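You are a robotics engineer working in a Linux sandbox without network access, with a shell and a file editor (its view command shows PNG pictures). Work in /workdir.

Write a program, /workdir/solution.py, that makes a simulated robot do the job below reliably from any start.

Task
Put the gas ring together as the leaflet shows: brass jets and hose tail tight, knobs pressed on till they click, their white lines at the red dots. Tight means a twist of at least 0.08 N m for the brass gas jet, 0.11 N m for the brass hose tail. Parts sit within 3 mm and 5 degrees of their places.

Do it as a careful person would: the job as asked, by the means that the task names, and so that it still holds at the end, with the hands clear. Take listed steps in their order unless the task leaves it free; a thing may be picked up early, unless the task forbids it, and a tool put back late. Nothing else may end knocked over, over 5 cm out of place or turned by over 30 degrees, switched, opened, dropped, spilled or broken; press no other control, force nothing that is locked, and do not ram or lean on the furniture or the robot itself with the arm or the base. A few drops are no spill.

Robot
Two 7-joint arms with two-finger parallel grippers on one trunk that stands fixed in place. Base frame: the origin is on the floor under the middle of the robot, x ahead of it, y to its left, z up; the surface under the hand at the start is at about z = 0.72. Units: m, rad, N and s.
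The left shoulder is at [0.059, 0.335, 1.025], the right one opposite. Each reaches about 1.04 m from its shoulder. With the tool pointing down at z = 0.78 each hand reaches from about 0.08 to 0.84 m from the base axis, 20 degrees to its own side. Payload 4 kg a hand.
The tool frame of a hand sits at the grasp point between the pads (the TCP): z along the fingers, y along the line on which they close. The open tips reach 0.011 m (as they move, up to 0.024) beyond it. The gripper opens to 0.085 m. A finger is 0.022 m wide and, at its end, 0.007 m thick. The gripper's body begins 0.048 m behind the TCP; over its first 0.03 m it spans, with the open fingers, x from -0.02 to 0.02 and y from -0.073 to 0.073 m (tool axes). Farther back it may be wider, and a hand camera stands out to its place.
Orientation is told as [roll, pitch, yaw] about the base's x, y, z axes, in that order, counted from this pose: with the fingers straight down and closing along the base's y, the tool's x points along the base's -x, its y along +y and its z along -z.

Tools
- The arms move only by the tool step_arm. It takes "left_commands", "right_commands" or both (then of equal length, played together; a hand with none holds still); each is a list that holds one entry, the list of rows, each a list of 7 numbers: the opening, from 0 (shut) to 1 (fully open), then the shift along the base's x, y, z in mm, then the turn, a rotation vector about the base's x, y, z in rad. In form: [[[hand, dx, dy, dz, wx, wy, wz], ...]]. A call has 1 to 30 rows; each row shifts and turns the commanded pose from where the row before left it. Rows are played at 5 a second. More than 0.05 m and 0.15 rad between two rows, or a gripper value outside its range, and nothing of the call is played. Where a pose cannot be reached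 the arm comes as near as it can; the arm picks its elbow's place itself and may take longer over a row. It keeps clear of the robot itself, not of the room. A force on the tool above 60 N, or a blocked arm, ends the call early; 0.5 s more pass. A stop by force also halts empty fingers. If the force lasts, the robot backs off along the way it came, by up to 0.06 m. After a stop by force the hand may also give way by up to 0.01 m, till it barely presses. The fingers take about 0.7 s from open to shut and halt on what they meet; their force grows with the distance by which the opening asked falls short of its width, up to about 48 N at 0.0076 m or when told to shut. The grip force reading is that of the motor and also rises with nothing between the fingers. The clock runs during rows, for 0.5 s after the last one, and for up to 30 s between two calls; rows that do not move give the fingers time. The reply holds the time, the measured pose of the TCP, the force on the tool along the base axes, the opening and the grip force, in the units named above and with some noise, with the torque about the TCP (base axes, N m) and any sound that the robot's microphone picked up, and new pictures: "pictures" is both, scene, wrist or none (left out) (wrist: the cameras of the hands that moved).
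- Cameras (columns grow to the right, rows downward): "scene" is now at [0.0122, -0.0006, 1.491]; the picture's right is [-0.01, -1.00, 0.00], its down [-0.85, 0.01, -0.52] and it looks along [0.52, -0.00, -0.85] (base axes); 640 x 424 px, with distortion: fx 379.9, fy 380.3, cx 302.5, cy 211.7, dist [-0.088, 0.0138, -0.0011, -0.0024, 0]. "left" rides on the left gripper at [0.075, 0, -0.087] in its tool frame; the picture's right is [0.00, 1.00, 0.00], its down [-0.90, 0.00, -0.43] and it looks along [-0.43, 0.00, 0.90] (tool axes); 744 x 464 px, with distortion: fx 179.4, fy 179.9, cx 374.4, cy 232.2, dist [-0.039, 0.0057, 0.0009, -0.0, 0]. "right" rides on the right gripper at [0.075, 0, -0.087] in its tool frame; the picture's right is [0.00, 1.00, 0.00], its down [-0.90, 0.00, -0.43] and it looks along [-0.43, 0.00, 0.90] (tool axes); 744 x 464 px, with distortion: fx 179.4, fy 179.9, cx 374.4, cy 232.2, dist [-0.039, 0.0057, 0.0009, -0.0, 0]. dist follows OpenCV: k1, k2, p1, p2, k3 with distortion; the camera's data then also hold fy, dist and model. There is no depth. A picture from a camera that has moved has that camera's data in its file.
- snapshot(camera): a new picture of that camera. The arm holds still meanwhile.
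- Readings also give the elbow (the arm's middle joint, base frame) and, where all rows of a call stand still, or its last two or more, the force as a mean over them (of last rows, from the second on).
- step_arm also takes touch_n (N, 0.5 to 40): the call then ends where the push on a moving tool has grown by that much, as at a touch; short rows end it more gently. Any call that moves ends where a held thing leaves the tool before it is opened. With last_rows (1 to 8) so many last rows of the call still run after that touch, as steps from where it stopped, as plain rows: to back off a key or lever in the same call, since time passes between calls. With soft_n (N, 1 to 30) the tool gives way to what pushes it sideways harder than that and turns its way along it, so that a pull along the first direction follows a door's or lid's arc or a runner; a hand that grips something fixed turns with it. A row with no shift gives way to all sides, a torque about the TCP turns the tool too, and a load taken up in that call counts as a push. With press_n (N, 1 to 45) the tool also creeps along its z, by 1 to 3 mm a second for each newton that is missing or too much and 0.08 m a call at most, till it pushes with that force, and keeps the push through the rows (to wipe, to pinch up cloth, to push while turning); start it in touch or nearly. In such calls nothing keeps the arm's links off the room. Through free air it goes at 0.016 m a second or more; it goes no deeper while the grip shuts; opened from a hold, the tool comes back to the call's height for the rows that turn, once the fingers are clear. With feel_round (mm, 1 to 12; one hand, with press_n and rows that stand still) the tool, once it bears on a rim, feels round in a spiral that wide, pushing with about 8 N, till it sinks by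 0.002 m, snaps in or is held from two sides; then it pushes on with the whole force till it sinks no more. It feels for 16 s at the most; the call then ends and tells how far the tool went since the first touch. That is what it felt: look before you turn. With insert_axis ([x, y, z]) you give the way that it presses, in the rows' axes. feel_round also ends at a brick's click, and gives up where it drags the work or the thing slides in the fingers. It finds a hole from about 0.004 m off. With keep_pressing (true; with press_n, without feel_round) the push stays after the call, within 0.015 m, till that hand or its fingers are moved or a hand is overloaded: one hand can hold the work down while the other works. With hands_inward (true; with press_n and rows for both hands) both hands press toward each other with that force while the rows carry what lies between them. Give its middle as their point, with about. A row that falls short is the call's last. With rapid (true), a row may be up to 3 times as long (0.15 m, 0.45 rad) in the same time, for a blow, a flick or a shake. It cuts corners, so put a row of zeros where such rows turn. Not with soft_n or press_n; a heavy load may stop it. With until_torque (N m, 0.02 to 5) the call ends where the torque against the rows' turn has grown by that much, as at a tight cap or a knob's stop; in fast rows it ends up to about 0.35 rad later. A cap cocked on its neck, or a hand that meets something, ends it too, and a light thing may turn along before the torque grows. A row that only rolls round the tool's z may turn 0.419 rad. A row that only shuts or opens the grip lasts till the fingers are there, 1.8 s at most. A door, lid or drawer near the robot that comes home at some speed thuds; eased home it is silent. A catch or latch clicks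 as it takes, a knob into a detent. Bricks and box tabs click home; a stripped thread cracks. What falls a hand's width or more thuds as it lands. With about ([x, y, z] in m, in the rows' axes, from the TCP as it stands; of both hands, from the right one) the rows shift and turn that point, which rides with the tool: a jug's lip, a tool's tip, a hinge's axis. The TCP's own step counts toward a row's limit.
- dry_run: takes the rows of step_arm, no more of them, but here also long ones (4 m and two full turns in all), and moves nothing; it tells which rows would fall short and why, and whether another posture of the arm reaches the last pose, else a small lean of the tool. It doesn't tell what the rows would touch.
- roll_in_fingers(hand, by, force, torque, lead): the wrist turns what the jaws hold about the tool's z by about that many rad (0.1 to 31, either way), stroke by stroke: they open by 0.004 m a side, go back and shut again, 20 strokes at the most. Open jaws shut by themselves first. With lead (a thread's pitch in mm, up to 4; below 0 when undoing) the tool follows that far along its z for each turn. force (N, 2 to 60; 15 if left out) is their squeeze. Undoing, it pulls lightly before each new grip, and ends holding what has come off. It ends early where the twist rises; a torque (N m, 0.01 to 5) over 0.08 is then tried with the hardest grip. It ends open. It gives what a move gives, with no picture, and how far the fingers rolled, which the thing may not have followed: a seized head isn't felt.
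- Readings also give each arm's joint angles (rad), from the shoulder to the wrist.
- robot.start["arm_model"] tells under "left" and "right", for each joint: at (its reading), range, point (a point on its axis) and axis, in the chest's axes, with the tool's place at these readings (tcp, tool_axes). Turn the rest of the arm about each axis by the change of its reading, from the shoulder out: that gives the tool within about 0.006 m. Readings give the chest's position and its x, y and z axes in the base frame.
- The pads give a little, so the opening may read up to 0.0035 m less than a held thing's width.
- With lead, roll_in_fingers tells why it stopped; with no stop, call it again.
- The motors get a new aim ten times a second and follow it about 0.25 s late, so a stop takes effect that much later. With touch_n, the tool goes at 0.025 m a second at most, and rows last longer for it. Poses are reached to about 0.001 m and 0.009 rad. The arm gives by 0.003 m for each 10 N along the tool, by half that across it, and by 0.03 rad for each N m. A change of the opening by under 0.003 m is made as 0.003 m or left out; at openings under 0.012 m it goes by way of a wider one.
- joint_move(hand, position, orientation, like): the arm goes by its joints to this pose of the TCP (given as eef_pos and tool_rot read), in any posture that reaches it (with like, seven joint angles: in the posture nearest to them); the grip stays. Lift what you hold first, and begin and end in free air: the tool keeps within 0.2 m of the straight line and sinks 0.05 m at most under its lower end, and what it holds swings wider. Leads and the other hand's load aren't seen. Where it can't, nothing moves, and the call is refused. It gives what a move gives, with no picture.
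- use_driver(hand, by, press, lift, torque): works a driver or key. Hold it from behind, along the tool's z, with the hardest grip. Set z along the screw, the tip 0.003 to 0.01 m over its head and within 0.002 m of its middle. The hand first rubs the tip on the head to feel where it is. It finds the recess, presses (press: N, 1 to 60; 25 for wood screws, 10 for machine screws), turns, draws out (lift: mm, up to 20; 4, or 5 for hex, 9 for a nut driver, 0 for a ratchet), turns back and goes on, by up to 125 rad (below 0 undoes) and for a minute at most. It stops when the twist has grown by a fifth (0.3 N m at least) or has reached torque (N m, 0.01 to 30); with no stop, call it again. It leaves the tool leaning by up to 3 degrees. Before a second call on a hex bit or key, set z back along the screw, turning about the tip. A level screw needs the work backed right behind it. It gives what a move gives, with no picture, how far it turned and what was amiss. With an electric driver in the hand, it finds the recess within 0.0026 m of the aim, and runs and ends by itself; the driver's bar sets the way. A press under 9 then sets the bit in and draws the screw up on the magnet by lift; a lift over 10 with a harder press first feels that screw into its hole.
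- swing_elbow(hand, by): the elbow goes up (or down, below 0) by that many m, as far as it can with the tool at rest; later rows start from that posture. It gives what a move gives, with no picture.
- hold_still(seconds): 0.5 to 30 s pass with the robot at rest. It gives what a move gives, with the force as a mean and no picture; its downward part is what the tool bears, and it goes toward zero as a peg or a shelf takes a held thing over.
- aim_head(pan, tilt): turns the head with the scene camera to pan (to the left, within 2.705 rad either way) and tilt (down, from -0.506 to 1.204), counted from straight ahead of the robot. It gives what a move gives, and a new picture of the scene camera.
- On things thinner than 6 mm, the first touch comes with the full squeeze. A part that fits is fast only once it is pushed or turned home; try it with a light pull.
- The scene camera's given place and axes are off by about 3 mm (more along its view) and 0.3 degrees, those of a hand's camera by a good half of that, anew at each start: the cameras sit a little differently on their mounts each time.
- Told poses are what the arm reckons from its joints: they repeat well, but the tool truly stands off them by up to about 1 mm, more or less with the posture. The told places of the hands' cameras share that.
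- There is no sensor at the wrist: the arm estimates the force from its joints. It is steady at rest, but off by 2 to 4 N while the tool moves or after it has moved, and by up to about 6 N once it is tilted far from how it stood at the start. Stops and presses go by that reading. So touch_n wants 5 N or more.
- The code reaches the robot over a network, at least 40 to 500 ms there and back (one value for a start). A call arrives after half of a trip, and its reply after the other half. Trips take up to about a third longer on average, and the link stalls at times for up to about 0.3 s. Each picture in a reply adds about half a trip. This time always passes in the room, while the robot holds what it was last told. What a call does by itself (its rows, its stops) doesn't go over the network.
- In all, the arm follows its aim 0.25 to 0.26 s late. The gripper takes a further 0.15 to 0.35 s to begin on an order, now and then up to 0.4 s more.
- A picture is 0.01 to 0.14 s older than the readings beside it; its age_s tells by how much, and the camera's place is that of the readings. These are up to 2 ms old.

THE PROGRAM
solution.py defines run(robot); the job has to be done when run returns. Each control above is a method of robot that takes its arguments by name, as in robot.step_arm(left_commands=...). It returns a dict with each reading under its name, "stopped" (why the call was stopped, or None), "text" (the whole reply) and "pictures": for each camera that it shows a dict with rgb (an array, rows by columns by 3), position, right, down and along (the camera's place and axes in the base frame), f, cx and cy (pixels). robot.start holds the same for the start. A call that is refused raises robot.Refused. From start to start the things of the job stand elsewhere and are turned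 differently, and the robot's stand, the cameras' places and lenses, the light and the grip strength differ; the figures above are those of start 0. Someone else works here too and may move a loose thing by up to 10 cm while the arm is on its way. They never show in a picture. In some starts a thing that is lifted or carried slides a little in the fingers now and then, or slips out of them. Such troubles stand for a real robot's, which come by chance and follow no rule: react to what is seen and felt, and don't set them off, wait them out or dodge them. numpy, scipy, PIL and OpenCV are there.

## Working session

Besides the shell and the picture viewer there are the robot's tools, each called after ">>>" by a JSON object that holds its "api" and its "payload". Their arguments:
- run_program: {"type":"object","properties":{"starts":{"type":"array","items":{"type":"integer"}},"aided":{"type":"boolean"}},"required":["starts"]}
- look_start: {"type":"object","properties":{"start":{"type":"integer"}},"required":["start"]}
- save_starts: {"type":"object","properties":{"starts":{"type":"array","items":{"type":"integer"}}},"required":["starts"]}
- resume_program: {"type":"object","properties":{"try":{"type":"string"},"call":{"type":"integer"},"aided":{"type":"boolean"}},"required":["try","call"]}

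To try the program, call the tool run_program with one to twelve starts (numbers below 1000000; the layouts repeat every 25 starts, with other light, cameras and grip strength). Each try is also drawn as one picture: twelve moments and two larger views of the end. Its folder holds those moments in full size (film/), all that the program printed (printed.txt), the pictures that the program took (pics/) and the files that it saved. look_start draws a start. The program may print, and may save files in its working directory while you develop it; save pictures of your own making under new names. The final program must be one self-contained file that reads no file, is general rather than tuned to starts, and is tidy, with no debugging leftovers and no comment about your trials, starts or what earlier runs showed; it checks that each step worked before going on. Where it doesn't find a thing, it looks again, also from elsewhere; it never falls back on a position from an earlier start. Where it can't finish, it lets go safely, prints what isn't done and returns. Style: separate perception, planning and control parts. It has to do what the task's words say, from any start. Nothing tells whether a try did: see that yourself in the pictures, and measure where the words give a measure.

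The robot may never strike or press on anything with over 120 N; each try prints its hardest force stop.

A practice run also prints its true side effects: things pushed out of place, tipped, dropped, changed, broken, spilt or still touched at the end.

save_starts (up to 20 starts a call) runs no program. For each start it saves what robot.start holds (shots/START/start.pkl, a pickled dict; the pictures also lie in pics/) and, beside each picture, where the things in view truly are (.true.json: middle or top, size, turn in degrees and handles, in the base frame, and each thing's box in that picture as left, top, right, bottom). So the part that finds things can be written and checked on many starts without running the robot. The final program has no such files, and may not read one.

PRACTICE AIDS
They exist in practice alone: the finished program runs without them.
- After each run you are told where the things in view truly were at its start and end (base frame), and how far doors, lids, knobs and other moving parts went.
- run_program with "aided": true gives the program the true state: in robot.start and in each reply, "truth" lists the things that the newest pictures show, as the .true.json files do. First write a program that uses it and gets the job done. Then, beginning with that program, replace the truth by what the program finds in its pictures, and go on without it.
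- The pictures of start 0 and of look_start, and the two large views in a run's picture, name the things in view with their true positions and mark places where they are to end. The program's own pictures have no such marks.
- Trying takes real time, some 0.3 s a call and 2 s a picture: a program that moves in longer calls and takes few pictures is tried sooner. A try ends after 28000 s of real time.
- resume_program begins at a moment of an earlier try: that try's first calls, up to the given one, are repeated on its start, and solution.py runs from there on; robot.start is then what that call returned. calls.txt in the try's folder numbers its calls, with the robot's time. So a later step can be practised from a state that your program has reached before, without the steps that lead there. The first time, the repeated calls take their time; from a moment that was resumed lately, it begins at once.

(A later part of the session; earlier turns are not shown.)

```bash
cd /workdir && cat dev/src/b_perception.py
```

```text
# ======================================================================================
# Perception
# ======================================================================================

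CAMERA_AT = np.array([0.075, 0.0, -0.087])
# From relative changes of red, green and blue to changes of brightness, yellowness and redness.
COLOUR_AXES = np.float32([[0.3, 0.5, 0.2], [0.9, 0.9, -1.8], [1.5, -1.5, 0.0]]).T
# How a material differs from what lies around it, in brightness and yellowness.
MATERIAL_CONTRAST = {"brass": (0.0, 1.0), "dark": (-0.6, -0.6), "steel": (0.0, -1.0)}
ANY_MOVE = np.eye(6)
FLAT_MOVE = ANY_MOVE[:, [0, 1, 5]]
GOOD_SCORE, FAIR_SCORE, POOR_SCORE = 0.47, 0.4, 0.33


class View:
    """A picture with the place of its camera. A hand's camera hangs on the tool's reading."""

    def __init__(self, picture, tool=None, opening=0.0, mount=np.zeros(6)):
        self.colour = cv2.GaussianBlur(np.asarray(picture["rgb"], np.float32)[..., :3], (0, 0), 0.7) + 10
        self.focal = np.array([picture["f"], picture.get("fy", picture["f"])])
        self.centre = np.array([picture["cx"], picture["cy"]])
        self.lens = np.array(picture.get("dist", np.zeros(5)), float)
        u, _, vt = np.linalg.svd(np.array([picture["right"], picture["down"], picture["along"]]).T)
        self.pose = Pose(np.array(picture["position"], float), u @ vt)
        self.told_axes, self.tool = self.pose.R, tool
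        self.blind = np.zeros(self.colour.shape[:2], np.uint8)
        if tool is not None:
            self.set_mount(mount)
            for half, corners in hand_pieces(np.clip(opening, 0, 0.085)):
                outline = self.project(tool.world(prism_points(half, corners, 0.01)))
                cv2.fillConvexPoly(self.blind, cv2.convexHull(np.round(outline).astype(np.int32)), 1)
        self.blind[[0, -1]] = self.blind[:, [0, -1]] = 1
        self.blind = cv2.dilate(self.blind, np.ones((7, 7), np.uint8))

    def set_mount(self, mount):
        """Applies a correction of the camera's seat: a shift in tool axes, then a turn."""
        self.pose = Pose(self.tool.world(CAMERA_AT + mount[:3]), self.told_axes @ turn(mount[3:]))

    def project(self, points):
        x, y, z = np.moveaxis(self.pose.local(points), -1, 0)
        z = np.maximum(z, np.sqrt(x * x + y * y) / 3 + 1e-9)
        x, y = x / z, y / z
        k1, k2, p1, p2, k3 = self.lens
        r2 = x * x + y * y
        scale = 1 + r2 * (k1 + r2 * (k2 + r2 * k3)) + 2 * (p1 * y + p2 * x)
        return np.stack([x * scale + p2 * r2, y * scale + p1 * r2], -1) * self.focal + self.centre

    def sees(self, points, terrain=None):
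        """Which points lie in the picture and are hidden neither by the hand nor by the terrain."""
        column, row = np.moveaxis(np.round(self.project(points)).astype(int), -1, 0)
        rows, columns = self.blind.shape
        seen = self.blind[np.clip(row, 0, rows - 1), np.clip(column, 0, columns - 1)] == 0
        return seen if terrain is None else seen & terrain.shows(points, self.pose.p)

    def sample(self, grid):
        """The colours at a two-dimensional array of points."""
        return cv2.remap(self.colour, self.project(grid).astype(np.float32), None, cv2.INTER_LINEAR,
                         borderMode=cv2.BORDER_REPLICATE)

    def pixel_size(self, points):
        return np.linalg.norm(points - self.pose.p, axis=-1) / self.focal[0]


def level_grid(low, high, z, step):
    x, y = np.meshgrid(np.arange(low[0], high[0], step), np.arange(low[1], high[1], step), indexing="ij")
    return np.dstack([x, y, np.full(x.shape, z)])


def peaks(response, spacing, count):
    """Indices of the strongest local maxima above zero."""
    found = np.argwhere((response == ndimage.maximum_filter(response, spacing)) & (response > 0))
    return [tuple(k) for k in sorted(found, key=lambda k: -response[tuple(k)])[:count]]


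# ---------------------------------------------------------------- the stove and its red dots

def red_dots(view, low, high, z, count=6):
    """Small red spots on white that lie on the level z within a rectangle."""
    step = 0.5 * MM if max(np.subtract(high, low)[:2]) < 0.1 else 1.5 * MM
    grid = level_grid(low, high, z, step)
    colour = view.sample(grid)
    red = (colour[..., 0] - colour[..., 1]) / ndimage.gaussian_filter(colour[..., 1], 5 * MM / step)
    spot, around = ndimage.gaussian_filter(red, 1.5 * MM / step), ndimage.gaussian_filter(red, 6 * MM / step)
    dots = []
    for k in peaks((spot - around - 0.04) * view.sees(grid), int(10 * MM / step), count):
        centre = grid[k]
        for _ in range(2):
            patch = level_grid(centre - 8.5 * MM, centre + 8.6 * MM, z, 0.5 * MM)
            distance, rgb = np.linalg.norm(patch - centre, axis=2), view.sample(patch)
            rim = rgb[np.abs(distance - 7.5 * MM) < MM]
            white = np.median(rim, 0)
            weight = rgb[..., 0] / white[0] - rgb[..., 1] / white[1]
            weight = np.clip(weight - 0.3 * weight.max(), 0, None) * (distance < 7 * MM) + 1e-9
            centre = np.tensordot(weight, patch, 2) / weight.sum()
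        plain = white[2] > 0.72 * white[0] and np.percentile(rim[:, 1], 25) > 0.7 * white[1]
        if plain and view.sees(patch[distance < 5 * MM]).all():
            dots.append(centre)
    return dots


def stove_from_dots(left, right):
    yaw = np.arctan2(right[0] - left[0], left[1] - right[1])
    return upright((left + right) / 2 - turn(Z * yaw) @ RED_DOTS.mean(0), yaw)


def find_stove(views, z):
    """The stove's pose from its pair of red dots anywhere on the bench, or None."""
    spacing, poses = np.linalg.norm(RED_DOTS[0] - RED_DOTS[1]), []
    for view in views:
        dots = red_dots(view, view.pose.p - 0.35, view.pose.p + 0.35, z, 12)
        poses += [stove_from_dots(a, b) for a, b in itertools.permutations(dots, 2)
                  if a[1] - b[1] > spacing / 2 and abs(np.linalg.norm(a - b) - spacing) < 0.006]
    if not poses:
        return None
    return max(poses, key=lambda pose: sum(np.linalg.norm(pose.p - other.p) < 0.015 for other in poses))


def dot_near(view, place, reach=0.012):
    dots = red_dots(view, place - reach, place + reach, place[2], 1)
    return dots[0] if dots else None


def dots_in(views, stove, terrain):
    """Where the two red dots are in the views that ought to show them well; None for one that isn't there."""
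    ring = np.array([heading(angle) for angle in np.arange(8) * np.pi / 4]) * 0.008
    return [[dot_near(view, place) for view in views
             if view.sees(place + ring, terrain).all() and view.pixel_size(place) < 1.3 * MM]
            for place in stove.world(RED_DOTS)]


def dots_in_place(views, stove, terrain):
    """Whether the red dots are where they belong, as far as the views show them."""
    return all(not dots or any(dot is not None and np.linalg.norm(dot - place) < 2 * MM for dot in dots)
               for dots, place in zip(dots_in(views, stove, terrain), stove.world(RED_DOTS)))


def measure_stove(views, stove):
    """The stove's pose from a close view of each of its dots, or None."""
    dots = [dot_near(view, place, 0.02) for view, place in zip(views, stove.world(RED_DOTS))]
    if len(dots) < 2 or any(dot is None for dot in dots):
        return None
    stove = stove_from_dots(*dots)
    return stove if np.abs(stove.world(RED_DOTS) - dots).max() < 1.5 * MM else None


def calibrate(views, stove):
    """A hand camera's seat, and the stove's pose as that arm sees it, from views of the dots."""
    places = stove.world(RED_DOTS)
    sightings = [(view, k, dot_near(view, places[k])) for view in views for k in (0, 1)]
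    sightings = [(view, k, view.project(dot)) for view, k, dot in sightings if dot is not None]
    if len(sightings) < 6:
        return None

    def dots_of(x):
        return upright(stove.p + x[6:9] * MM, stove.yaw + x[9] * 0.01)

    def misses(x):
        for view in views:
            view.set_mount(x[:6] * MM)
        dots = dots_of(x).world(RED_DOTS)
        pixels = [(view.project(dots[k]) - pixel) / 0.2 for view, k, pixel in sightings]
        return np.concatenate(pixels + [x[:3] / 1.2, x[3:6] / 2])

    solution = least_squares(misses, np.zeros(10), loss="soft_l1").x
    misses(solution)
    return solution[:6] * MM, dots_of(solution)


# ---------------------------------------------------------------- outlines

def outline(shape, pose, view, terrain):
    """The edge samples that a view shows: points, outward normals, and which bound the silhouette."""
    rays = pose.local(view.pose.p) - shape.edge
    front_a, front_b = (shape.normal_a * rays).sum(1) > 0, (shape.normal_b * rays).sum(1) > 0
    k = np.flatnonzero((front_a != front_b) | (front_a & shape.sharp))
    rays, outward = unit(rays[k]), unit(shape.normal_a[k] + shape.normal_b[k])
    normals = unit(np.cross(shape.along[k], rays))
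    normals *= np.sign((normals * outward).sum(1))[:, None]
    start = (shape.edge[k] + 0.5 * MM * outward)[:, None]
    along_ray = np.linspace(MM, 2 * shape.size, 24)[:, None] * rays[:, None]
    points = pose.world(shape.edge[k])
    shown = ~shape.contains(start + along_ray).any(1) & view.sees(points, terrain)
    outer = (front_a != front_b)[k] & ~shape.contains(start - along_ray).any(1)
    return points[shown], normals[shown] @ pose.R.T, outer[shown]


def edge_profiles(shape, pose, view, terrain, span):
    """How likely the picture has the shape's edge at each offset across each outline sample."""
    points, normals, outer = outline(shape, pose, view, terrain)
    if len(points) < 4:
        return None
    pixel = view.pixel_size(points)
    offsets = np.maximum(1.6 * span, 3 * pixel)[:, None] * np.linspace(-1, 1, 25)
    colour = view.sample(points[:, None] + offsets[..., None] * normals[:, None])
    colour = (colour / colour.mean(1, keepdims=True)) @ COLOUR_AXES
    slope = (colour[:, 2:] - colour[:, :-2]) * (pixel / (offsets[:, 2] - offsets[:, 0]))[:, None, None]
    if shape.material in MATERIAL_CONTRAST:
        wrong_way = (slope[..., :2] * MATERIAL_CONTRAST[shape.material] > 0) & outer[:, None, None]
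        slope[..., :2] *= np.where(wrong_way, 0.35, 1)
    strength = np.linalg.norm(slope, axis=2) + 1e-6
    likely = (strength / strength.max(1, keepdims=True)) ** 4 * strength / (strength + 0.05)
    return points, normals, outer, pixel, offsets[:, 1:-1], likely


def fit(shape, pose, views, terrain=None, moves=ANY_MOVE, spans=(6, 3, 1.5, 1)):
    """Moves the shape till its outlines lie on the edges in all views. Spans are search widths in mm."""
    score = 0.0
    for span in np.array(spans) * MM:
        found = [p for p in (edge_profiles(shape, pose, view, terrain, span) for view in views) if p]
        if not found:
            return Body(shape, pose, 0.0)
        points, normals, outer, pixel, offsets, likely = map(np.concatenate, zip(*found))
        middle = pose.world(shape.middle)
        effect = np.hstack([normals, np.cross(points - middle, normals) / shape.size]) @ moves
        trust = np.where(outer, 1, 0.5) * (MM / pixel) ** 2
        step = np.zeros(moves.shape[1])
        for narrowing in (1, 0.8, 0.6, 0.5):
            width = np.maximum(span * narrowing, 0.7 * pixel)[:, None]
            pull = likely * np.exp(-0.5 * ((offsets - (effect @ step)[:, None]) / width) ** 2) + 1e-12
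            wanted, weight = (pull * offsets).sum(1) / pull.sum(1), trust * pull.max(1)
            normal = effect.T @ (effect * weight[:, None]) + 0.002 * weight.sum() * np.eye(len(step))
            step = np.linalg.solve(normal, effect.T @ (weight * wanted))
        step = moves @ step
        pose = pose.turned(step[3:] / shape.size, middle).shifted(step[:3])
        counted = np.where(outer, 1, 0.3)
        score = (counted * pull.max(1)).sum() / (counted.sum() + 10)
    return Body(shape, pose, score)


def best_views(shape, pose, views, terrain, count):
    """The views that show most of a shape from nearest."""
    points = pose.world(shape.sparse[::len(shape.sparse) // 40])
    worth = [view.sees(points, terrain).mean() ** 2 / view.pixel_size(pose.p) for view in views]
    return [views[k] for k in np.argsort(worth)[::-1][:count] if worth[k] > 0.1 * max(worth)]


def with_spin(shape, pose, views):
    """The pose turned about its axis so that the knob's white line or the support's arms match."""
    if shape is KNOB:
        marks, sign = np.linspace((0.004, 0, 0.0202), (0.013, 0, 0.0196), 10), 1
    elif shape is SUPPORT:
        marks, sign = np.concatenate([np.linspace(*box, 8) for box in shape.boxes]), -1
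    else:
        return pose
    angles = np.arange(0, shape.repeat, np.radians(1))
    grid = pose.world(np.array([marks @ turn(Z * angle).T for angle in angles]))
    total, weight = np.zeros(len(angles)), np.full(len(angles), 1e-9)
    for view in views:
        brightness = np.log(view.sample(grid).mean(2))
        shown = view.sees(grid) / view.pixel_size(pose.p) ** 2
        total += (shown * (brightness - np.median(brightness, 0))).sum(1)
        weight += shown.sum(1)
    match = sign * total / weight
    match -= ndimage.gaussian_filter1d(match, 25, mode="wrap")
    match = ndimage.gaussian_filter1d(match, 4 if shape is KNOB else 2, mode="wrap")
    return pose @ upright(np.zeros(3), angles[match.argmax()])


def footing(body, terrain):
    """1 for a part at rest on the terrain; less where it is sunk in, or would fall or rock lower."""
    bulk = body.pose.world(body.shape.bulk)
    rocked = [body.pose.turned(heading(k * np.pi / 4) * tilt, bulk) for k in range(8) for tilt in (0, 0.12, 0.25)]
    points = np.array([pose.world(body.shape.sparse) for pose in rocked])
    heights = points[..., 2] - terrain.height(points)
    return np.exp(-max(heights.min(1).max() - 1.5 * MM, 0) / 0.008) * (heights[0] > -3 * MM).mean()


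def measure(shape, pose, all_views, terrain, level=None):
    """Fits a shape finely. It is taken to stand plumb, on the terrain or a level, if that fits nearly as well."""
    views = best_views(shape, pose, all_views, terrain, 6)
    body = fit(shape, with_spin(shape, pose, views), views, terrain, spans=(4, 2, 1, 1))
    if level is None:
        body.score *= footing(body, terrain)
    if abs(body.pose.z[2]) > np.cos(np.radians(16)):
        plumb = body.pose.turned(swing(body.pose.z, Z * np.sign(body.pose.z[2])), body.middle)
        plumb = terrain.rest(shape, plumb) if level is None else plumb.shifted(Z * (level - plumb.p[2]))
        flat = fit(shape, plumb, views, terrain, FLAT_MOVE, spans=(3, 1.5, 1))
        if flat.score > body.score - 0.08:
            body = flat
    return Body(shape, with_spin(shape, body.pose, views), body.score, views)


def confirm(body, view, terrain):
    """The body measured anew with one more close view, or None if that view doesn't show it there."""
    shape = body.shape
    seen = fit(shape, body.pose, [view], terrain, FLAT_MOVE, spans=(4, 2, 1, 1))
    if seen.score < FAIR_SCORE or np.linalg.norm(seen.middle - body.middle) > 0.004:
        return None
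    views = body.views + [view]
    if abs(body.pose.z[2]) > 0.9999:
        return Body(shape, with_spin(shape, seen.pose, views), seen.score, views)
    return measure(shape, body.pose, views, terrain)


# ---------------------------------------------------------------- finding parts

def contrast_map(views, grid, terrain):
    """Brightness and yellowness on a level, against the surroundings, averaged over the views."""
    total, weight = np.zeros(grid.shape[:2] + (2,)), np.full(grid.shape[:2], 1e-9)
    for view in views:
        pixel = view.pixel_size(grid)
        shown = view.sees(grid) & (pixel < 2.6 * MM) & (terrain.height(grid) < grid[..., 2])
        shown[shown] = terrain.shows(grid[shown], view.pose.p)
        if shown.sum() < 100:
            continue
        colour = np.log(view.sample(grid)) @ COLOUR_AXES[:, :2]
        plain = shown.astype(np.float32)
        for _ in range(2):
            around = cv2.blur(colour * plain[..., None], (55, 55)) / (cv2.blur(plain, (55, 55))[..., None] + 1e-6)
            plain = (shown / (1 + ((colour - around) ** 2).sum(2) / 0.1)).astype(np.float32)
        share = shown / (pixel / MM) ** 3
        total += share[..., None] * np.clip(colour - around, -1, 1)
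        weight += share
    return total / (weight[..., None] + 0.02)


def likely_places(shape, contrast, grid):
    """How well and where the shape's ground plan matches the contrast of its material."""
    step = grid[1, 0, 0] - grid[0, 0, 0]
    reach = int((shape.radius + 0.012) / step)
    radius = np.hypot(*np.mgrid[-reach:reach + 1, -reach:reach + 1]) * step
    hole = shape.section[:, 0].min() if shape.radius > 1.5 * shape.height or shape is SUPPORT else 0
    inside = (radius >= hole) & (radius <= shape.radius)
    outside = ~inside & (radius < shape.radius + 0.012) & (radius > hole - 0.012)
    kernel = inside / inside.sum() - outside / outside.sum()
    response = cv2.filter2D(contrast @ MATERIAL_CONTRAST[shape.material], -1, kernel)
    return [(response[k], grid[k]) for k in peaks(response - 0.03, int(0.018 / step), 25)]


def likely_stances(shape):
    """Ways in which a part may stand: upright, propped up, lying or upside down."""
    tilts = [(0, 1), (8 if shape is SUPPORT else 25, 6)]
    if shape.height > shape.radius:
        tilts.append((100 if shape is TAIL else 85, 12))
    if shape not in (LARGE_CROWN, SMALL_CROWN):
        tilts.append((180, 1))
    return [turn(heading(2 * np.pi * k / count) * np.radians(tilt)) for tilt, count in tilts for k in range(count)]


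def recognise(shape, place, views, terrain):
    """The best pose of a shape with its bulk near `place`, from all stances."""
    near = best_views(shape, terrain.rest(shape, upright(place)), views, terrain, 3)
    trials, distinct = [], []
    for spans in [(8, 4), (4, 2)] if shape.height > shape.radius else [(7, 3)]:
        for R in likely_stances(shape):
            pose = with_spin(shape, terrain.rest(shape, Pose(place - R @ shape.bulk, R)), near)
            trials.append(fit(shape, pose, near, terrain, spans=spans))
        trials.sort(key=lambda body: -body.score)
        place = trials[0].pose.world(shape.bulk)
    for body in trials:
        if all(np.linalg.norm(body.pose.z - other.z) > 0.3 or np.linalg.norm(body.pose.p - other.p) > 0.006
               for other in distinct):
            distinct.append(body.pose)
    return max((measure(shape, pose, views, terrain) for pose in distinct[:6]), key=lambda body: body.score)


def overlap(body, place, radius):
    return np.linalg.norm((body.middle - place)[:2]) < body.shape.radius + radius - 0.008


def find_parts(shapes, views, bench, grids):
    """Those of the listed shapes that the views show on the grids, beside the known parts; the large ones first."""
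    terrain, found = bench.terrain(), []
    maps = [(contrast_map(views, grid, terrain), grid) for grid in grids]
    for shape in sorted(set(shapes), key=lambda shape: -shape.size):
        missing = shapes.count(shape)
        known = bench.loose + [body for body in bench.fitted if body.shape is shape]
        places = sorted((spot for layer in maps for spot in likely_places(shape, *layer)), key=lambda spot: -spot[0])
        places = [place for _, place in places if not any(overlap(body, place, 0.005) for body in known + found)]
        trials = [recognise(shape, place, views, terrain) for place in places[:missing + 3]]
        for body in sorted(trials, key=lambda body: -body.score):
            if missing and body.score > FAIR_SCORE and not any(overlap(b, body.middle, shape.radius) for b in known + found):
                found.append(body)
                missing -= 1
        terrain = Terrain(terrain, [body for body in found if body.shape is shape])
    return found


def search_grids(bench, centre, reach):
    """Levels just over the board and over the stove's top, as far as they lie within reach of a place."""
    corner = BOARD.boxes[0, 1]
    bench_box = bench.board.p + [(-corner[0] - TABLE_FRONT_MARGIN, -TABLE_HALF_WIDTH, 0),
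                                 (corner[0] + 0.12, TABLE_HALF_WIDTH, 0)]
    stove_box = bench.stove.p + STOVE_CASE.boxes[0] * (1, 1, 0)
    grids = []
    for low, high in (bench_box, stove_box):
        low, high, z = np.maximum(low, centre - reach), np.minimum(high, centre + reach), low[2] + 0.01
        if min((high - low)[:2]) > 0.03:
            grids.append(level_grid(low, high, z, 2 * MM))
    return grids


def find_board(views, bench):
    terrain = Terrain(bench.table_z, stove_bodies(bench.stove))
    body = fit(BOARD, bench.board, views, terrain, FLAT_MOVE, spans=(12, 6, 3, 2))
    return body.pose if body.score > 0.3 else bench.board


def find_leaflet(views, bench):
    """The leaflet's pose, from where its paper begins on the wood behind the board; or None."""
    step, half_width = 3 * MM, LEAFLET.boxes[0, 1, 1]
    grid = level_grid(bench.board.p + (0.12, -0.5, 0), bench.board.p + (0.45, 0.5, 0), bench.table_z + MM, step)
    paper = -contrast_map(views, grid, bench.terrain())[..., 1]
    offsets = np.dstack(np.mgrid[-55:56, -80:81]) * step
    matches = []
    for yaw in np.radians(np.arange(-30, 31, 1.5)):
        depth, across = np.moveaxis(offsets @ turn(Z * yaw)[:2, :2], -1, 0)
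        outside = np.maximum(-depth, np.abs(across) - half_width)
        kernel = -np.sign(outside) * (np.abs(outside) < 0.015) * (depth < 0.05)
        response = cv2.filter2D(paper, -1, kernel / np.abs(kernel).sum(), borderType=cv2.BORDER_CONSTANT)
        matches.append((response.max(), grid.reshape(-1, 3)[response.argmax()], yaw))
    strength, place, yaw = max(matches, key=lambda match: match[0])
    return upright(place, yaw) @ Pose(np.zeros(3), turn(Y * LEAFLET_LEAN)) if strength > 0.05 else None
```

```bash
cd /workdir && cat dev/src/c_planning.py
```

```text
# ======================================================================================
# Planning
# ======================================================================================

ROW_SHIFT, ROW_TURN = 0.04, 0.14
BACK_OFF = 0.06
TRAVEL_GAP = 0.02
SHORT_DROP = 0.0045
MAX_TOOL_TILT = np.radians(63)
MAX_SEATING_LEAN = np.radians(39)
SPIN_STEP = np.radians(15)
# The widest round part of each shape: its diameter and the heights between which it lies, in mm.
GRIP_BANDS = {JET: (19, 0, 13.5), TAIL: (22, 0, 12.5), KNOB: (33, 0, 16), THROAT: (45.6, 30, 33),
              LARGE_CROWN: (60, 0, 12), SMALL_CROWN: (47, 0, 12), LARGE_CAP: (58, 6, 12.5), SMALL_CAP: (45, 6, 12.5)}
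LYING_TILT = {JET: np.radians(90), TAIL: np.radians(106), KNOB: np.radians(92), THROAT: np.radians(80)}


# ---------------------------------------------------------------- the arms

class Chain:
    """The joints and links of one arm."""

    def __init__(self, model, chest):
        self.rest, self.range = np.array(model["at"]), np.array(model["range"])
        self.points, self.axes = chest.world(np.array(model["point"])), np.array(model["axis"]) @ chest.R.T
        self.tool = chest @ Pose(np.array(model["tcp"]), np.array(model["tool_axes"]).T)
        self.shoulder = self.points[1]
        self.upper, self.fore, self.hand = np.linalg.norm(np.diff([*self.points[1::2], self.tool.p], axis=0), axis=1)

    def forward(self, joints):
        """A point and the axis of each joint, and the tool's pose."""
        frame, points, axes = upright(np.zeros(3)), [], []
        for point, axis, angle in zip(self.points, self.axes, joints - self.rest):
            points.append(frame.world(point))
            axes.append(frame.R @ axis)
            R = turn(axis * angle)
            frame = frame @ Pose(point - R @ point, R)
        return np.array(points), np.array(axes), frame @ self.tool

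    def span(self, p, R):
        """How far the wrist is from the shoulder with the tool at these poses."""
        return np.linalg.norm(p - self.hand * R[..., 2] - self.shoulder, axis=-1)

    def strain(self, p, R):
        """A cost for holding the tool at each of these poses, elbow up; infinite where the arm can't."""
        z, span = R[..., 2], self.span(p, R)
        way = unit(p - self.hand * z - self.shoulder)
        slope = np.arccos(np.clip((self.fore ** 2 + span ** 2 - self.upper ** 2) / (2 * self.fore * span), -1, 1))
        forearm = np.cos(slope)[..., None] * way - np.sin(slope)[..., None] * unit(Z - way * way[..., 2:])
        hinge = unit(np.cross(z, forearm))
        bend, roll, tilt = np.arccos(np.clip([(forearm * z).sum(-1), (hinge * R[..., 1]).sum(-1), -z[..., 2]], -1, 1))
        across = -p[..., 1] * np.sign(self.shoulder[1])
        excess = [(span - 0.675) / 0.035, (0.42 - span) / 0.08, (0.65 - bend) / 0.25, (roll - 2.4) / 0.4, tilt / 0.6,
                  (across - 0.08) / 0.12]
        able = (span > 0.32) & (span < 0.715) & (bend > 0.3) & (bend < 1.95) & (tilt < MAX_TOOL_TILT)
        return np.where(able, (np.clip(excess, 0, None) ** 2).sum(0) + 0.03 * roll ** 2, np.inf)


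def parking_pose(side, bench_y):
    """Where a hand waits while the other one works."""
    sign = SIDES[side]
    return Pose(np.array([0.4, sign * 0.34 + bench_y / 2, 0.98]), turn(Z * sign * np.radians(100)) @ TOOL_DOWN)


@dataclass(eq=False)
class Posture:
    """An arm as it stands, or as it would stand after some rows. It keeps `reserve` rad from its limits."""
    chain: Chain
    joints: np.ndarray
    tool: Pose
    wall_y: float
    other_hand: np.ndarray
    reserve: float

    def room(self, points, tool):
        """How much room is to spare toward the wall, the robot's trunk and the waiting hand."""
        forearm_and_hand = np.array([(points[3] + points[5]) / 2, points[5], tool.p])
        return np.array([self.wall_y - 0.075 - points[3:, 1].max(), points[4:, 0].min() - 0.16,
                         np.linalg.norm((forearm_and_hand - self.other_hand)[:, :2], axis=1).min() - 0.2])

    def after(self, rows):
        """Follows the rows with the least joint motion, as the arm does; None where it can't."""
        joints, (low, high) = self.joints, self.chain.range.T + [[self.reserve], [-self.reserve]]
        low[3] += 0.13
        low, high = np.minimum(low, joints - 0.02), np.maximum(high, joints + 0.02)
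        least_bend = min(0.1 + self.reserve, 0.9 * abs(joints[5]))
        least_room = np.minimum(0.1 * self.reserve, self.room(*self.chain.forward(joints)[::2]) - 0.003)
        for pose in rows + rows[-1:]:
            points, axes, tool = self.chain.forward(joints)
            jacobian = np.vstack([np.cross(axes, tool.p - points).T, axes.T])
            miss = np.concatenate([pose.p - tool.p, turn_of(pose.R @ tool.R.T)])
            step = jacobian.T @ np.linalg.solve(jacobian @ jacobian.T + 1e-7 * np.eye(6), miss)
            joints = joints + step
            within_range = (joints > low).all() and (joints < high).all()
            regular = np.abs(step).max() < 0.8 - self.reserve and abs(joints[5]) > least_bend
            if not (within_range and regular and (self.room(points, tool) > least_room).all()):
                return None
        return replace(self, joints=joints, tool=rows[-1])


# ---------------------------------------------------------------- routes

def between(start, end, step=ROW_SHIFT, long_way=False):
    """Rows from one pose to another: the tool's z swings the shortest way while the tool rolls round it."""
    lean = swing(start.z, end.z)
    roll = Pose(start.p, (turn(lean) @ start.R).T @ end.R).yaw
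    roll -= long_way * np.copysign(2 * np.pi, roll)
    count = int(max(np.linalg.norm(end.p - start.p) / step, np.hypot(np.linalg.norm(lean), roll) / ROW_TURN)) + 1
    return [Pose(start.p + share * (end.p - start.p), turn(lean * share) @ start.R @ turn(Z * roll * share))
            for share in np.arange(1, count + 1) / count]


def backed_off(tool, by=BACK_OFF):
    return tool.shifted(-by * tool.z)


def moving_points(load=None):
    """Points of the hand, open or shut, and of a body that it holds (posed in the tool's frame)."""
    points = [hand_points(0)[0][::3], hand_points(85)[0][::3], hand_points(85)[1]]
    return np.concatenate(points + ([load.pose.world(load.shape.sparse)] if load else []))


def lifted_clear(tool, points, terrain):
    return tool.shifted(Z * max(TRAVEL_GAP - terrain.gap(tool.world(points), TRAVEL_GAP), 0))


def route(posture, goal, terrain, load=None):
    """Rows to a goal that pass just high enough over everything, and the posture there; or None."""
    points, start = moving_points(load), posture.tool
    for long_way in (False, True):
        way = [start] + between(start, goal, long_way=long_way)
        height = max(pose.p[2] + TRAVEL_GAP - terrain.gap(pose.world(points), TRAVEL_GAP) for pose in way)
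        way = [pose.shifted(Z * max(height - pose.p[2], 0)) for pose in way]
        rise = between(start, way[0]) if height > start.p[2] else []
        sink = between(way[-1], goal) if height > goal.p[2] else []
        rows = rise + way[1:] + sink
        end = posture.after(rows)
        if end:
            return rows, end
    return None


def reach_in(posture, tool, terrain):
    """The posture after a route to behind a tool pose and the way in along the fingers; or None."""
    way = route(posture, backed_off(tool), terrain)
    return way and way[1].after(between(backed_off(tool), tool))


def viewpoint(chain, point, offset, yaw, terrain, lean=0.0, aside=0.0):
    """The tool pose that has a point at an offset in its frame, leaning outward as far as reach needs."""
    outward = turn(Z * aside) @ unit((point - chain.shoulder) * (1, 1, 0))
    for angle in np.arange(lean, np.radians(50), np.radians(3)):
        R = turn(np.cross(outward, Z) * angle) @ turn(Z * yaw) @ TOOL_DOWN
        pose = lifted_clear(Pose(point - R @ offset, R), moving_points(), terrain)
        if chain.span(pose.p, pose.R) < 0.7:
            break
    return pose


def viewpoints(posture, point, offsets, terrain):
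    """Poses for looking at a point from several offsets, with the hand turned as little as may be."""
    present = Pose(posture.tool.p, posture.tool.R @ TOOL_DOWN).yaw
    for change in sorted(np.radians(np.arange(-150, 181, 30)), key=abs):
        poses = [viewpoint(posture.chain, point, offset, present + change, terrain) for offset in offsets]
        poses.sort(key=lambda pose: np.linalg.norm(pose.p - posture.tool.p))
        way = (None, posture)
        for pose in poses:
            way = way and route(way[1], pose, terrain)
        if way:
            return poses
    return []


# ---------------------------------------------------------------- grips

def pinch(tips, R, width):
    """The tool's pose with the middle of its fingertips at a point."""
    return Pose(tips - tip_reach(width) * R[:, 2], R)


def grips_across(width, low, high):
    """Grips across a round part, leaning about the closing line: (tool, lean, cost)."""
    line = np.linspace(low, high, 25)[:, None] * Z
    leans = {sign * lean for lean in (0, 10, 19, 28, 38, 45, 53, 61, 76, 90, 106, 122, 135, 150, 165) for sign in (1, -1)}
    for lean, depth, aside in itertools.product(np.radians(sorted(leans | {180})), (0, 1.5, 3, 4.5, 6.5, 9),
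                                                (-6, -3, 0, 3, 6)):
        R = turn(Y * lean) @ TOOL_DOWN
        tool = pinch(line.mean(0) + R @ (aside, 0, depth) * MM, R, width)
        x, _, z = tool.local(line).T
        covered = ((np.abs(x) < 0.0095) & (z < tip_reach(width) - MM)).mean() * (high - low)
        short = 1 - min(covered / min(high - low, 0.009), 1)
        if short < 0.6:
            yield tool, abs(lean), 3 * short + 0.03 * abs(aside) + 0.25 * np.exp(-depth / 3)


def grips_on_wall():
    """The drip ring is too wide for the hand: it is taken by its sloping wall."""
    for roll in (np.pi / 2, -np.pi / 2):
        yield pinch(np.array([44.3, 0, 10]) * MM, turn(Y * np.radians(38)) @ turn(Z * roll) @ TOOL_DOWN, 0.006), 0, 0


def grips_on_arm():
    """The pan support is taken by one of its arms."""
    for lean, roll in itertools.product(np.radians([0, 10, -10, 19, -19, 28, -28, 38, -38]), (0, np.pi)):
        R = turn(Y * lean) @ turn(Z * roll) @ TOOL_DOWN
        yield pinch(np.array([50, 0, 61]) * MM + 0.011 * R[:, 2], R, 0.006), abs(lean), 0


class Grips:
    """All the ways to hold a shape: kinds of grip, each at a number of spins round the shape's axis."""

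    def __init__(self, shape):
        self.spins = np.arange(0, 2 * np.pi - 0.01, np.pi / 2 if shape is SUPPORT else SPIN_STEP)
        self.brush = 0.0
        if shape is DISH:
            kinds, self.width, self.opening, self.release = grips_on_wall(), 0.006, 0.0145, 0.0125
            self.brush = 0.005
        elif shape is SUPPORT:
            kinds, self.width, self.opening, self.release = grips_on_arm(), 0.006, 0.022, 0.016
        else:
            self.width, low, high = np.array(GRIP_BANDS[shape]) * MM
            kinds, self.opening, self.release = grips_across(self.width, low, high), self.width + 0.013, self.width + 0.009
        self.tools, leans, costs = zip(*kinds)
        self.leans, self.own_costs = np.array(leans), np.array(costs)[:, None]
        spun = np.array([turn(Z * spin) for spin in self.spins])
        self.p = np.array([spun @ tool.p for tool in self.tools])
        self.R = np.array([spun @ tool.R for tool in self.tools])

    def tool(self, kind, spin):
        """The tool's pose in the shape's frame."""
        return Pose(self.p[kind, spin], self.R[kind, spin])

    def costs(self, pose, chain, terrain, kinds, opening):
        """What each grip of these kinds costs at this pose; infinite without reach or room for the hand."""
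        p, R = pose.world(self.p), pose.R @ self.R
        cost = np.where(kinds[:, None], chain.strain(p, R), np.inf)
        shut, (spread, hand) = hand_points(round(self.width / MM))[0], hand_points(round(opening / MM))
        for points, margin, least, plenty in ((shut[shut[:, 2] > shut[:, 2].max() - 0.007], 0, 0.0007, 0.003),
                                              (hand, 0.006, 0.003, 0.012), (spread, 0.003, 0.0007, 0.002)):
            k = np.isfinite(cost)
            gap = terrain.gap(p[k][:, None] + points @ R[k].transpose(0, 2, 1), margin)
            cost[k] += np.where(gap + self.brush > least, np.clip((plenty - gap) / plenty, 0, 2) ** 2 * 1.5, np.inf)
        return cost


grips_of = functools.cache(Grips)


def cheapest(costs):
    """The indices of the finite costs, lowest first."""
    finite = np.flatnonzero(np.isfinite(costs))
    return zip(*np.unravel_index(finite[np.argsort(costs.flat[finite])], costs.shape))


# ---------------------------------------------------------------- moving parts

@dataclass(eq=False)
class Move:
    """An arm takes a part with the tool at `hold` in the part's frame, and sets it down at `goal`."""
    side: str
    hold: Pose
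    goal: Pose
    to_seat: bool


def free_spots(shape, bench, terrain):
    """Level places with room round them, on the stove's top or on the board; the handiest first."""
    corner = BOARD.boxes[0, 1]
    spots = level_grid(bench.board.p - corner, bench.board.p + corner, 0, 0.01).reshape(-1, 3)
    level = spots[:, 2] = terrain.height(spots)
    ring = np.array([heading(angle) for angle in np.radians(np.arange(0, 360, 30))]) * (shape.size + 0.006)
    usable = np.minimum(np.abs(level - bench.board.p[2]), np.abs(level - bench.stove.p[2])) < MM
    usable &= (terrain.height(spots[:, None] + ring).min(1) > level - MM)
    usable &= terrain.height(spots, shape.size + 0.006) < level + MM
    crowding = sum(terrain.height(spots, shape.size + room) - level for room in (0.02, 0.04))
    cost = np.where(usable, 2 * crowding + np.linalg.norm(spots - bench.stove.world(-0.07 * X), axis=1), np.inf)
    chosen = []
    for k in cheapest(cost):
        if len(chosen) < 5 and all(np.linalg.norm(spots[k] - spot) > 0.06 for spot in chosen):
            chosen.append(spots[k])
    return chosen


def held_above(goal, load, terrain):
    """The tool's pose with its load straight over a goal and clear of everything."""
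    return lifted_clear(goal @ load.pose.inverse(), moving_points(load), terrain)


def can_carry(posture, load, goal, terrain):
    """Whether the arm, just having gripped, can take its load to the goal and draw back."""
    lifted = lifted_clear(posture.tool, moving_points(load), terrain)
    above, tool = held_above(goal, load, terrain), goal @ load.pose.inverse()
    posture = posture.after(between(posture.tool, lifted))
    way = posture and route(posture, above, terrain, load)
    return bool(way and way[1].after(between(above, tool) + between(tool, backed_off(tool))))


def first_move(shape, pose, goals, seat, postures, terrain):
    """The cheapest move to the first of the goals for which one grip suits both ends; or None."""
    grips, sides, reached = grips_of(shape), list(postures), {}
    every_kind = np.ones(len(grips.leans), bool)
    picks = [grips.costs(pose, postures[side].chain, terrain, every_kind, grips.opening) for side in sides]
    for goal in goals:
        kinds = grips.leans < MAX_SEATING_LEAN if goal is seat else every_kind
        places = [grips.costs(goal, postures[side].chain, terrain, kinds & np.isfinite(pick).any(1), grips.release)
                  for side, pick in zip(sides, picks)]
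        costs = (grips.own_costs + picks)[..., None] + np.array(places)[:, :, None]
        if goal is seat and shape is KNOB:
            costs[..., ~np.eye(len(grips.spins), dtype=bool)] = np.inf
        tried = set()
        for arm, kind, spin, end_spin in cheapest(costs):
            hold = grips.tool(kind, spin)
            key = (arm, hold.R.round(2).tobytes())
            if key not in reached:
                reached[key] = reach_in(postures[sides[arm]], pose @ hold, terrain)
            if reached[key] and (key, end_spin) not in tried and len(tried) < 30:
                tried.add((key, end_spin))
                end = goal @ upright(np.zeros(3), grips.spins[end_spin] - grips.spins[spin])
                if can_carry(reached[key], Body(shape, hold.inverse()), end, terrain):
                    return Move(sides[arm], hold, end, goal is seat)
    return None


def plan_move(body, seat, postures, bench):
    """The next move of a part, or None: to its seat if one grip suits both ends; else upright to a free
    spot; else lying to a free spot, turned so that it can be stood up from there."""
    shape, terrain = body.shape, bench.terrain(without=body)
    spots = free_spots(shape, bench, terrain)
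    if body.pose.tilt < 0.3:
        spots = [spot for spot in spots if np.linalg.norm(spot - body.pose.p) > 0.03]
    standing = [seat] + [upright(spot + Z * drop) for drop in (0, SHORT_DROP) for spot in spots]

    def lying():
        for spot, way in itertools.product(spots if shape in LYING_TILT else [], np.radians([180, 140, 220, 100, 260])):
            R = turn(np.cross(Z, heading(way)) * LYING_TILT[shape])
            pose = terrain.rest(shape, Pose(spot - R @ shape.middle, R))
            if first_move(shape, pose, standing, seat, postures, terrain):
                yield pose

    return first_move(shape, body.pose, itertools.chain(standing, lying()), seat, postures, terrain)


# ---------------------------------------------------------------- screwing and pressing

@dataclass(eq=False)
class Stroke:
    """An arm holds a threaded part with the tool at `start` and turns it clockwise by `angle`."""
    side: str
    start: Pose
    angle: float


def arc(start, centre, angle, sink=0.0):
    """Rows that turn the tool round the vertical through a centre while it sinks."""
    count = int(abs(angle) / ROW_TURN) + 1
    return [start.turned(Z * angle * share, centre).shifted(-Z * sink * share) for share in np.arange(1, count + 1) / count]


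def plan_stroke(shape, seat, postures, terrain):
    """The longest easy stroke round a seat. Far out the tool leans, and sweeps a cone; or None."""
    grips, sides, lengths = grips_of(shape), list(postures), (3, 4, 6, 8, 10, 12)
    costs = np.array([grips.own_costs + grips.costs(seat, postures[side].chain, terrain, grips.leans < MAX_SEATING_LEAN,
                                                    grips.opening) for side in sides])
    costs = np.array([np.max([np.roll(costs, k, 2) for k in range(length + 1)], 0) + 8 / length for length in lengths])
    for length, arm, kind, spin in itertools.islice(cheapest(costs), 200):
        start, angle = seat @ grips.tool(kind, spin), lengths[length] * SPIN_STEP
        posture = reach_in(postures[sides[arm]], start, terrain)
        if posture and posture.after(arc(start, seat.p, -angle)):
            return Stroke(sides[arm], start, angle)
    return None


def plan_press(point, posture, terrain):
    """The tool's pose with its shut fingertips straight down on a point; or None."""
    tools = [pinch(point, turn(Z * yaw) @ TOOL_DOWN, 0) for yaw in np.arange(0, 2 * np.pi, SPIN_STEP)]
    costs = np.array([posture.chain.strain(tool.p, tool.R) + 0.3 * np.linalg.norm(turn_of(tool.R @ posture.tool.R.T))
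                      for tool in tools])
    return next((tools[k] for k, in cheapest(costs) if reach_in(posture, tools[k], terrain)), None)
```

```bash
cd /workdir && cat dev/t10.py && cat dev/t9.py && cat dev/R.py && cat dev/show.sh && ls runs
```

```text
exec(open('dev/R.py').read())
def line_turn(pose,view,z0,slope,lo=0.004,hi=0.012):
    along,across=np.meshgrid(np.linspace(lo,hi,12),np.linspace(-3.5*MM,3.5*MM,29),indexing='ij')
    grid=pose.world(np.dstack([along,across,z0-slope*along]))
    if not view.sees(grid).all(): return None
    b=view.sample(grid).mean(2); w=np.clip(b-(b.max(1,keepdims=True)*.35+np.percentile(b,20,axis=1,keepdims=True)*.65),0,None)
    mid=(w*across).sum(1)/w.sum(1)
    return np.polyfit(along[:,0],mid,1)[0]
data=[]
for run in ('014_start26','014_start27','014_start42','014_start44','014_start41'):
    L=run_log(run); B=bench_of(L['states'][0])
    for n,e in enumerate(L['views']):
        if n<14: continue
        for t in e['truth'] or []:
            if 'knob' in t['name'] and 'size' in t and t['tilt']==0:
                c=np.array(t['centre']); d=np.linalg.norm(c-e['pic']['position'])
                if d<.19:
                    v=get_view(L,n); pose=upright(c-KNOB.middle,np.radians(t['yaw']+180))
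                    if not v.sees(pose.world(KNOB.sparse)).all(): continue
                    b=fit(KNOB,pose,[v],None,FLAT_MOVE,spans=(2,1,1)); pose=upright(b.pose.p,np.radians(t['yaw']+180))
                    ray=unit(pose.local(v.pose.p)-Z*.02)
                    if ray[2]<.6: continue
                    r=[line_turn(pose,v,.0203,s) for s in (0,.04,.08)]
                    if r[0] is not None: data.append([d*1000,*np.degrees(r),ray[1]/ray[2],np.degrees(wrap(with_spin(KNOB,pose,[v]).yaw-pose.yaw))])
D=np.array(data); print(len(D)); print('std',D[:,[1,2,3,5]].std(0),'mean',D[:,[1,2,3,5]].mean(0)); print('slope fit',np.polyfit(D[:,4],np.radians(D[:,1]),1))
for lo,hi in ((0,150),(150,170),(170,190)):
    k=(D[:,0]>lo)&(D[:,0]<=hi); print(lo,hi,k.sum(),D[k][:,[1,2,3,5]].std(0),np.abs(D[k][:,[1,2,3,5]]).max(0))
exec(open('dev/R.py').read())
L=run_log('014_start41'); B=bench_of(L['states'][-1]); ims=[]
for n,e in enumerate(L['views']):
    if 283<e['call']<289:
        v=get_view(L,n)
        for p in B.stove.world(RED_DOTS):
            im,pr=util.view(cam(v),p,.03,220,gam=1); d=dot_near(v,p,.02); cv2.putText(im,f"{n} {None if d is None else ((d-p)*1000)[:2].round(1)}",(2,12),0,.42,(255,0,0)); ims.append(im)
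Image.fromarray(np.vstack([np.hstack(ims[0::2]),np.hstack(ims[1::2])])).save('dev/v/a.png')
# load views of a run made with hooks
exec(open('/workdir/dev/P.py').read())
import json
from PIL import Image
def run_log(run):
    L=pickle.load(open(f'/workdir/runs/{run}/log.pkl','rb'))
    fs=sorted(glob.glob(f'/workdir/runs/{run}/pics/*t.json'),key=lambda f:int(os.path.basename(f).split('_')[0])); fs=[f for f in fs if 'true' not in f]
    pos=[json.load(open(f)) for f in fs]; k=0
    for e in L['views']:
        while not np.allclose(pos[k]['position'],e['pic']['position'],atol=6e-5): k=(k+1)%len(fs)
        e['file']=fs[k][:-4]+'png'
    return L
def get_view(L,n):
    e=L['views'][n]
    pic=dict(e['pic'],rgb=np.array(Image.open(e['file']).convert('RGB')))
    v=View(pic,Pose(*e['tool']),e['opening'],e['mount']); v.rgb=pic['rgb']; v.truth=e['truth']; v.n=n; return v
SH={s.name:s for s in INVENTORY}
def bench_of(st):
    B=Bench(Pose(*st['stove'])); B.board=Pose(*st['board']); B.leaflet=st['leaflet'] and Pose(*st['leaflet'])
    B.loose=[Body(SH[n],Pose(*p)) for n,p in st['loose']]; B.fitted=[Body(SH[n],Pose(*p)) for n,p in st['fitted']]
    return B
#!/bin/sh
# show.sh run from to [width]
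awk -F'[][ ]' -v a=$2 -v b=$3 '$2>=a && $2<=b' /workdir/runs/$1/log.txt | sed -E "s/'(left|right)_commands'/\1/; s/step_arm //; s/ +/ /g" | cut -c1-${4:-200}
002_start1
004_start1
005_start2
006_start2
007_start2
008_start2
009_start2
010_start3
011_start0
011_start17
011_start19
011_start4
012_start2
013_start1
013_start17
013_start19
013_start2
013_start21
013_start4
014_start26
014_start27
014_start41
014_start42
014_start44
014_start46
```

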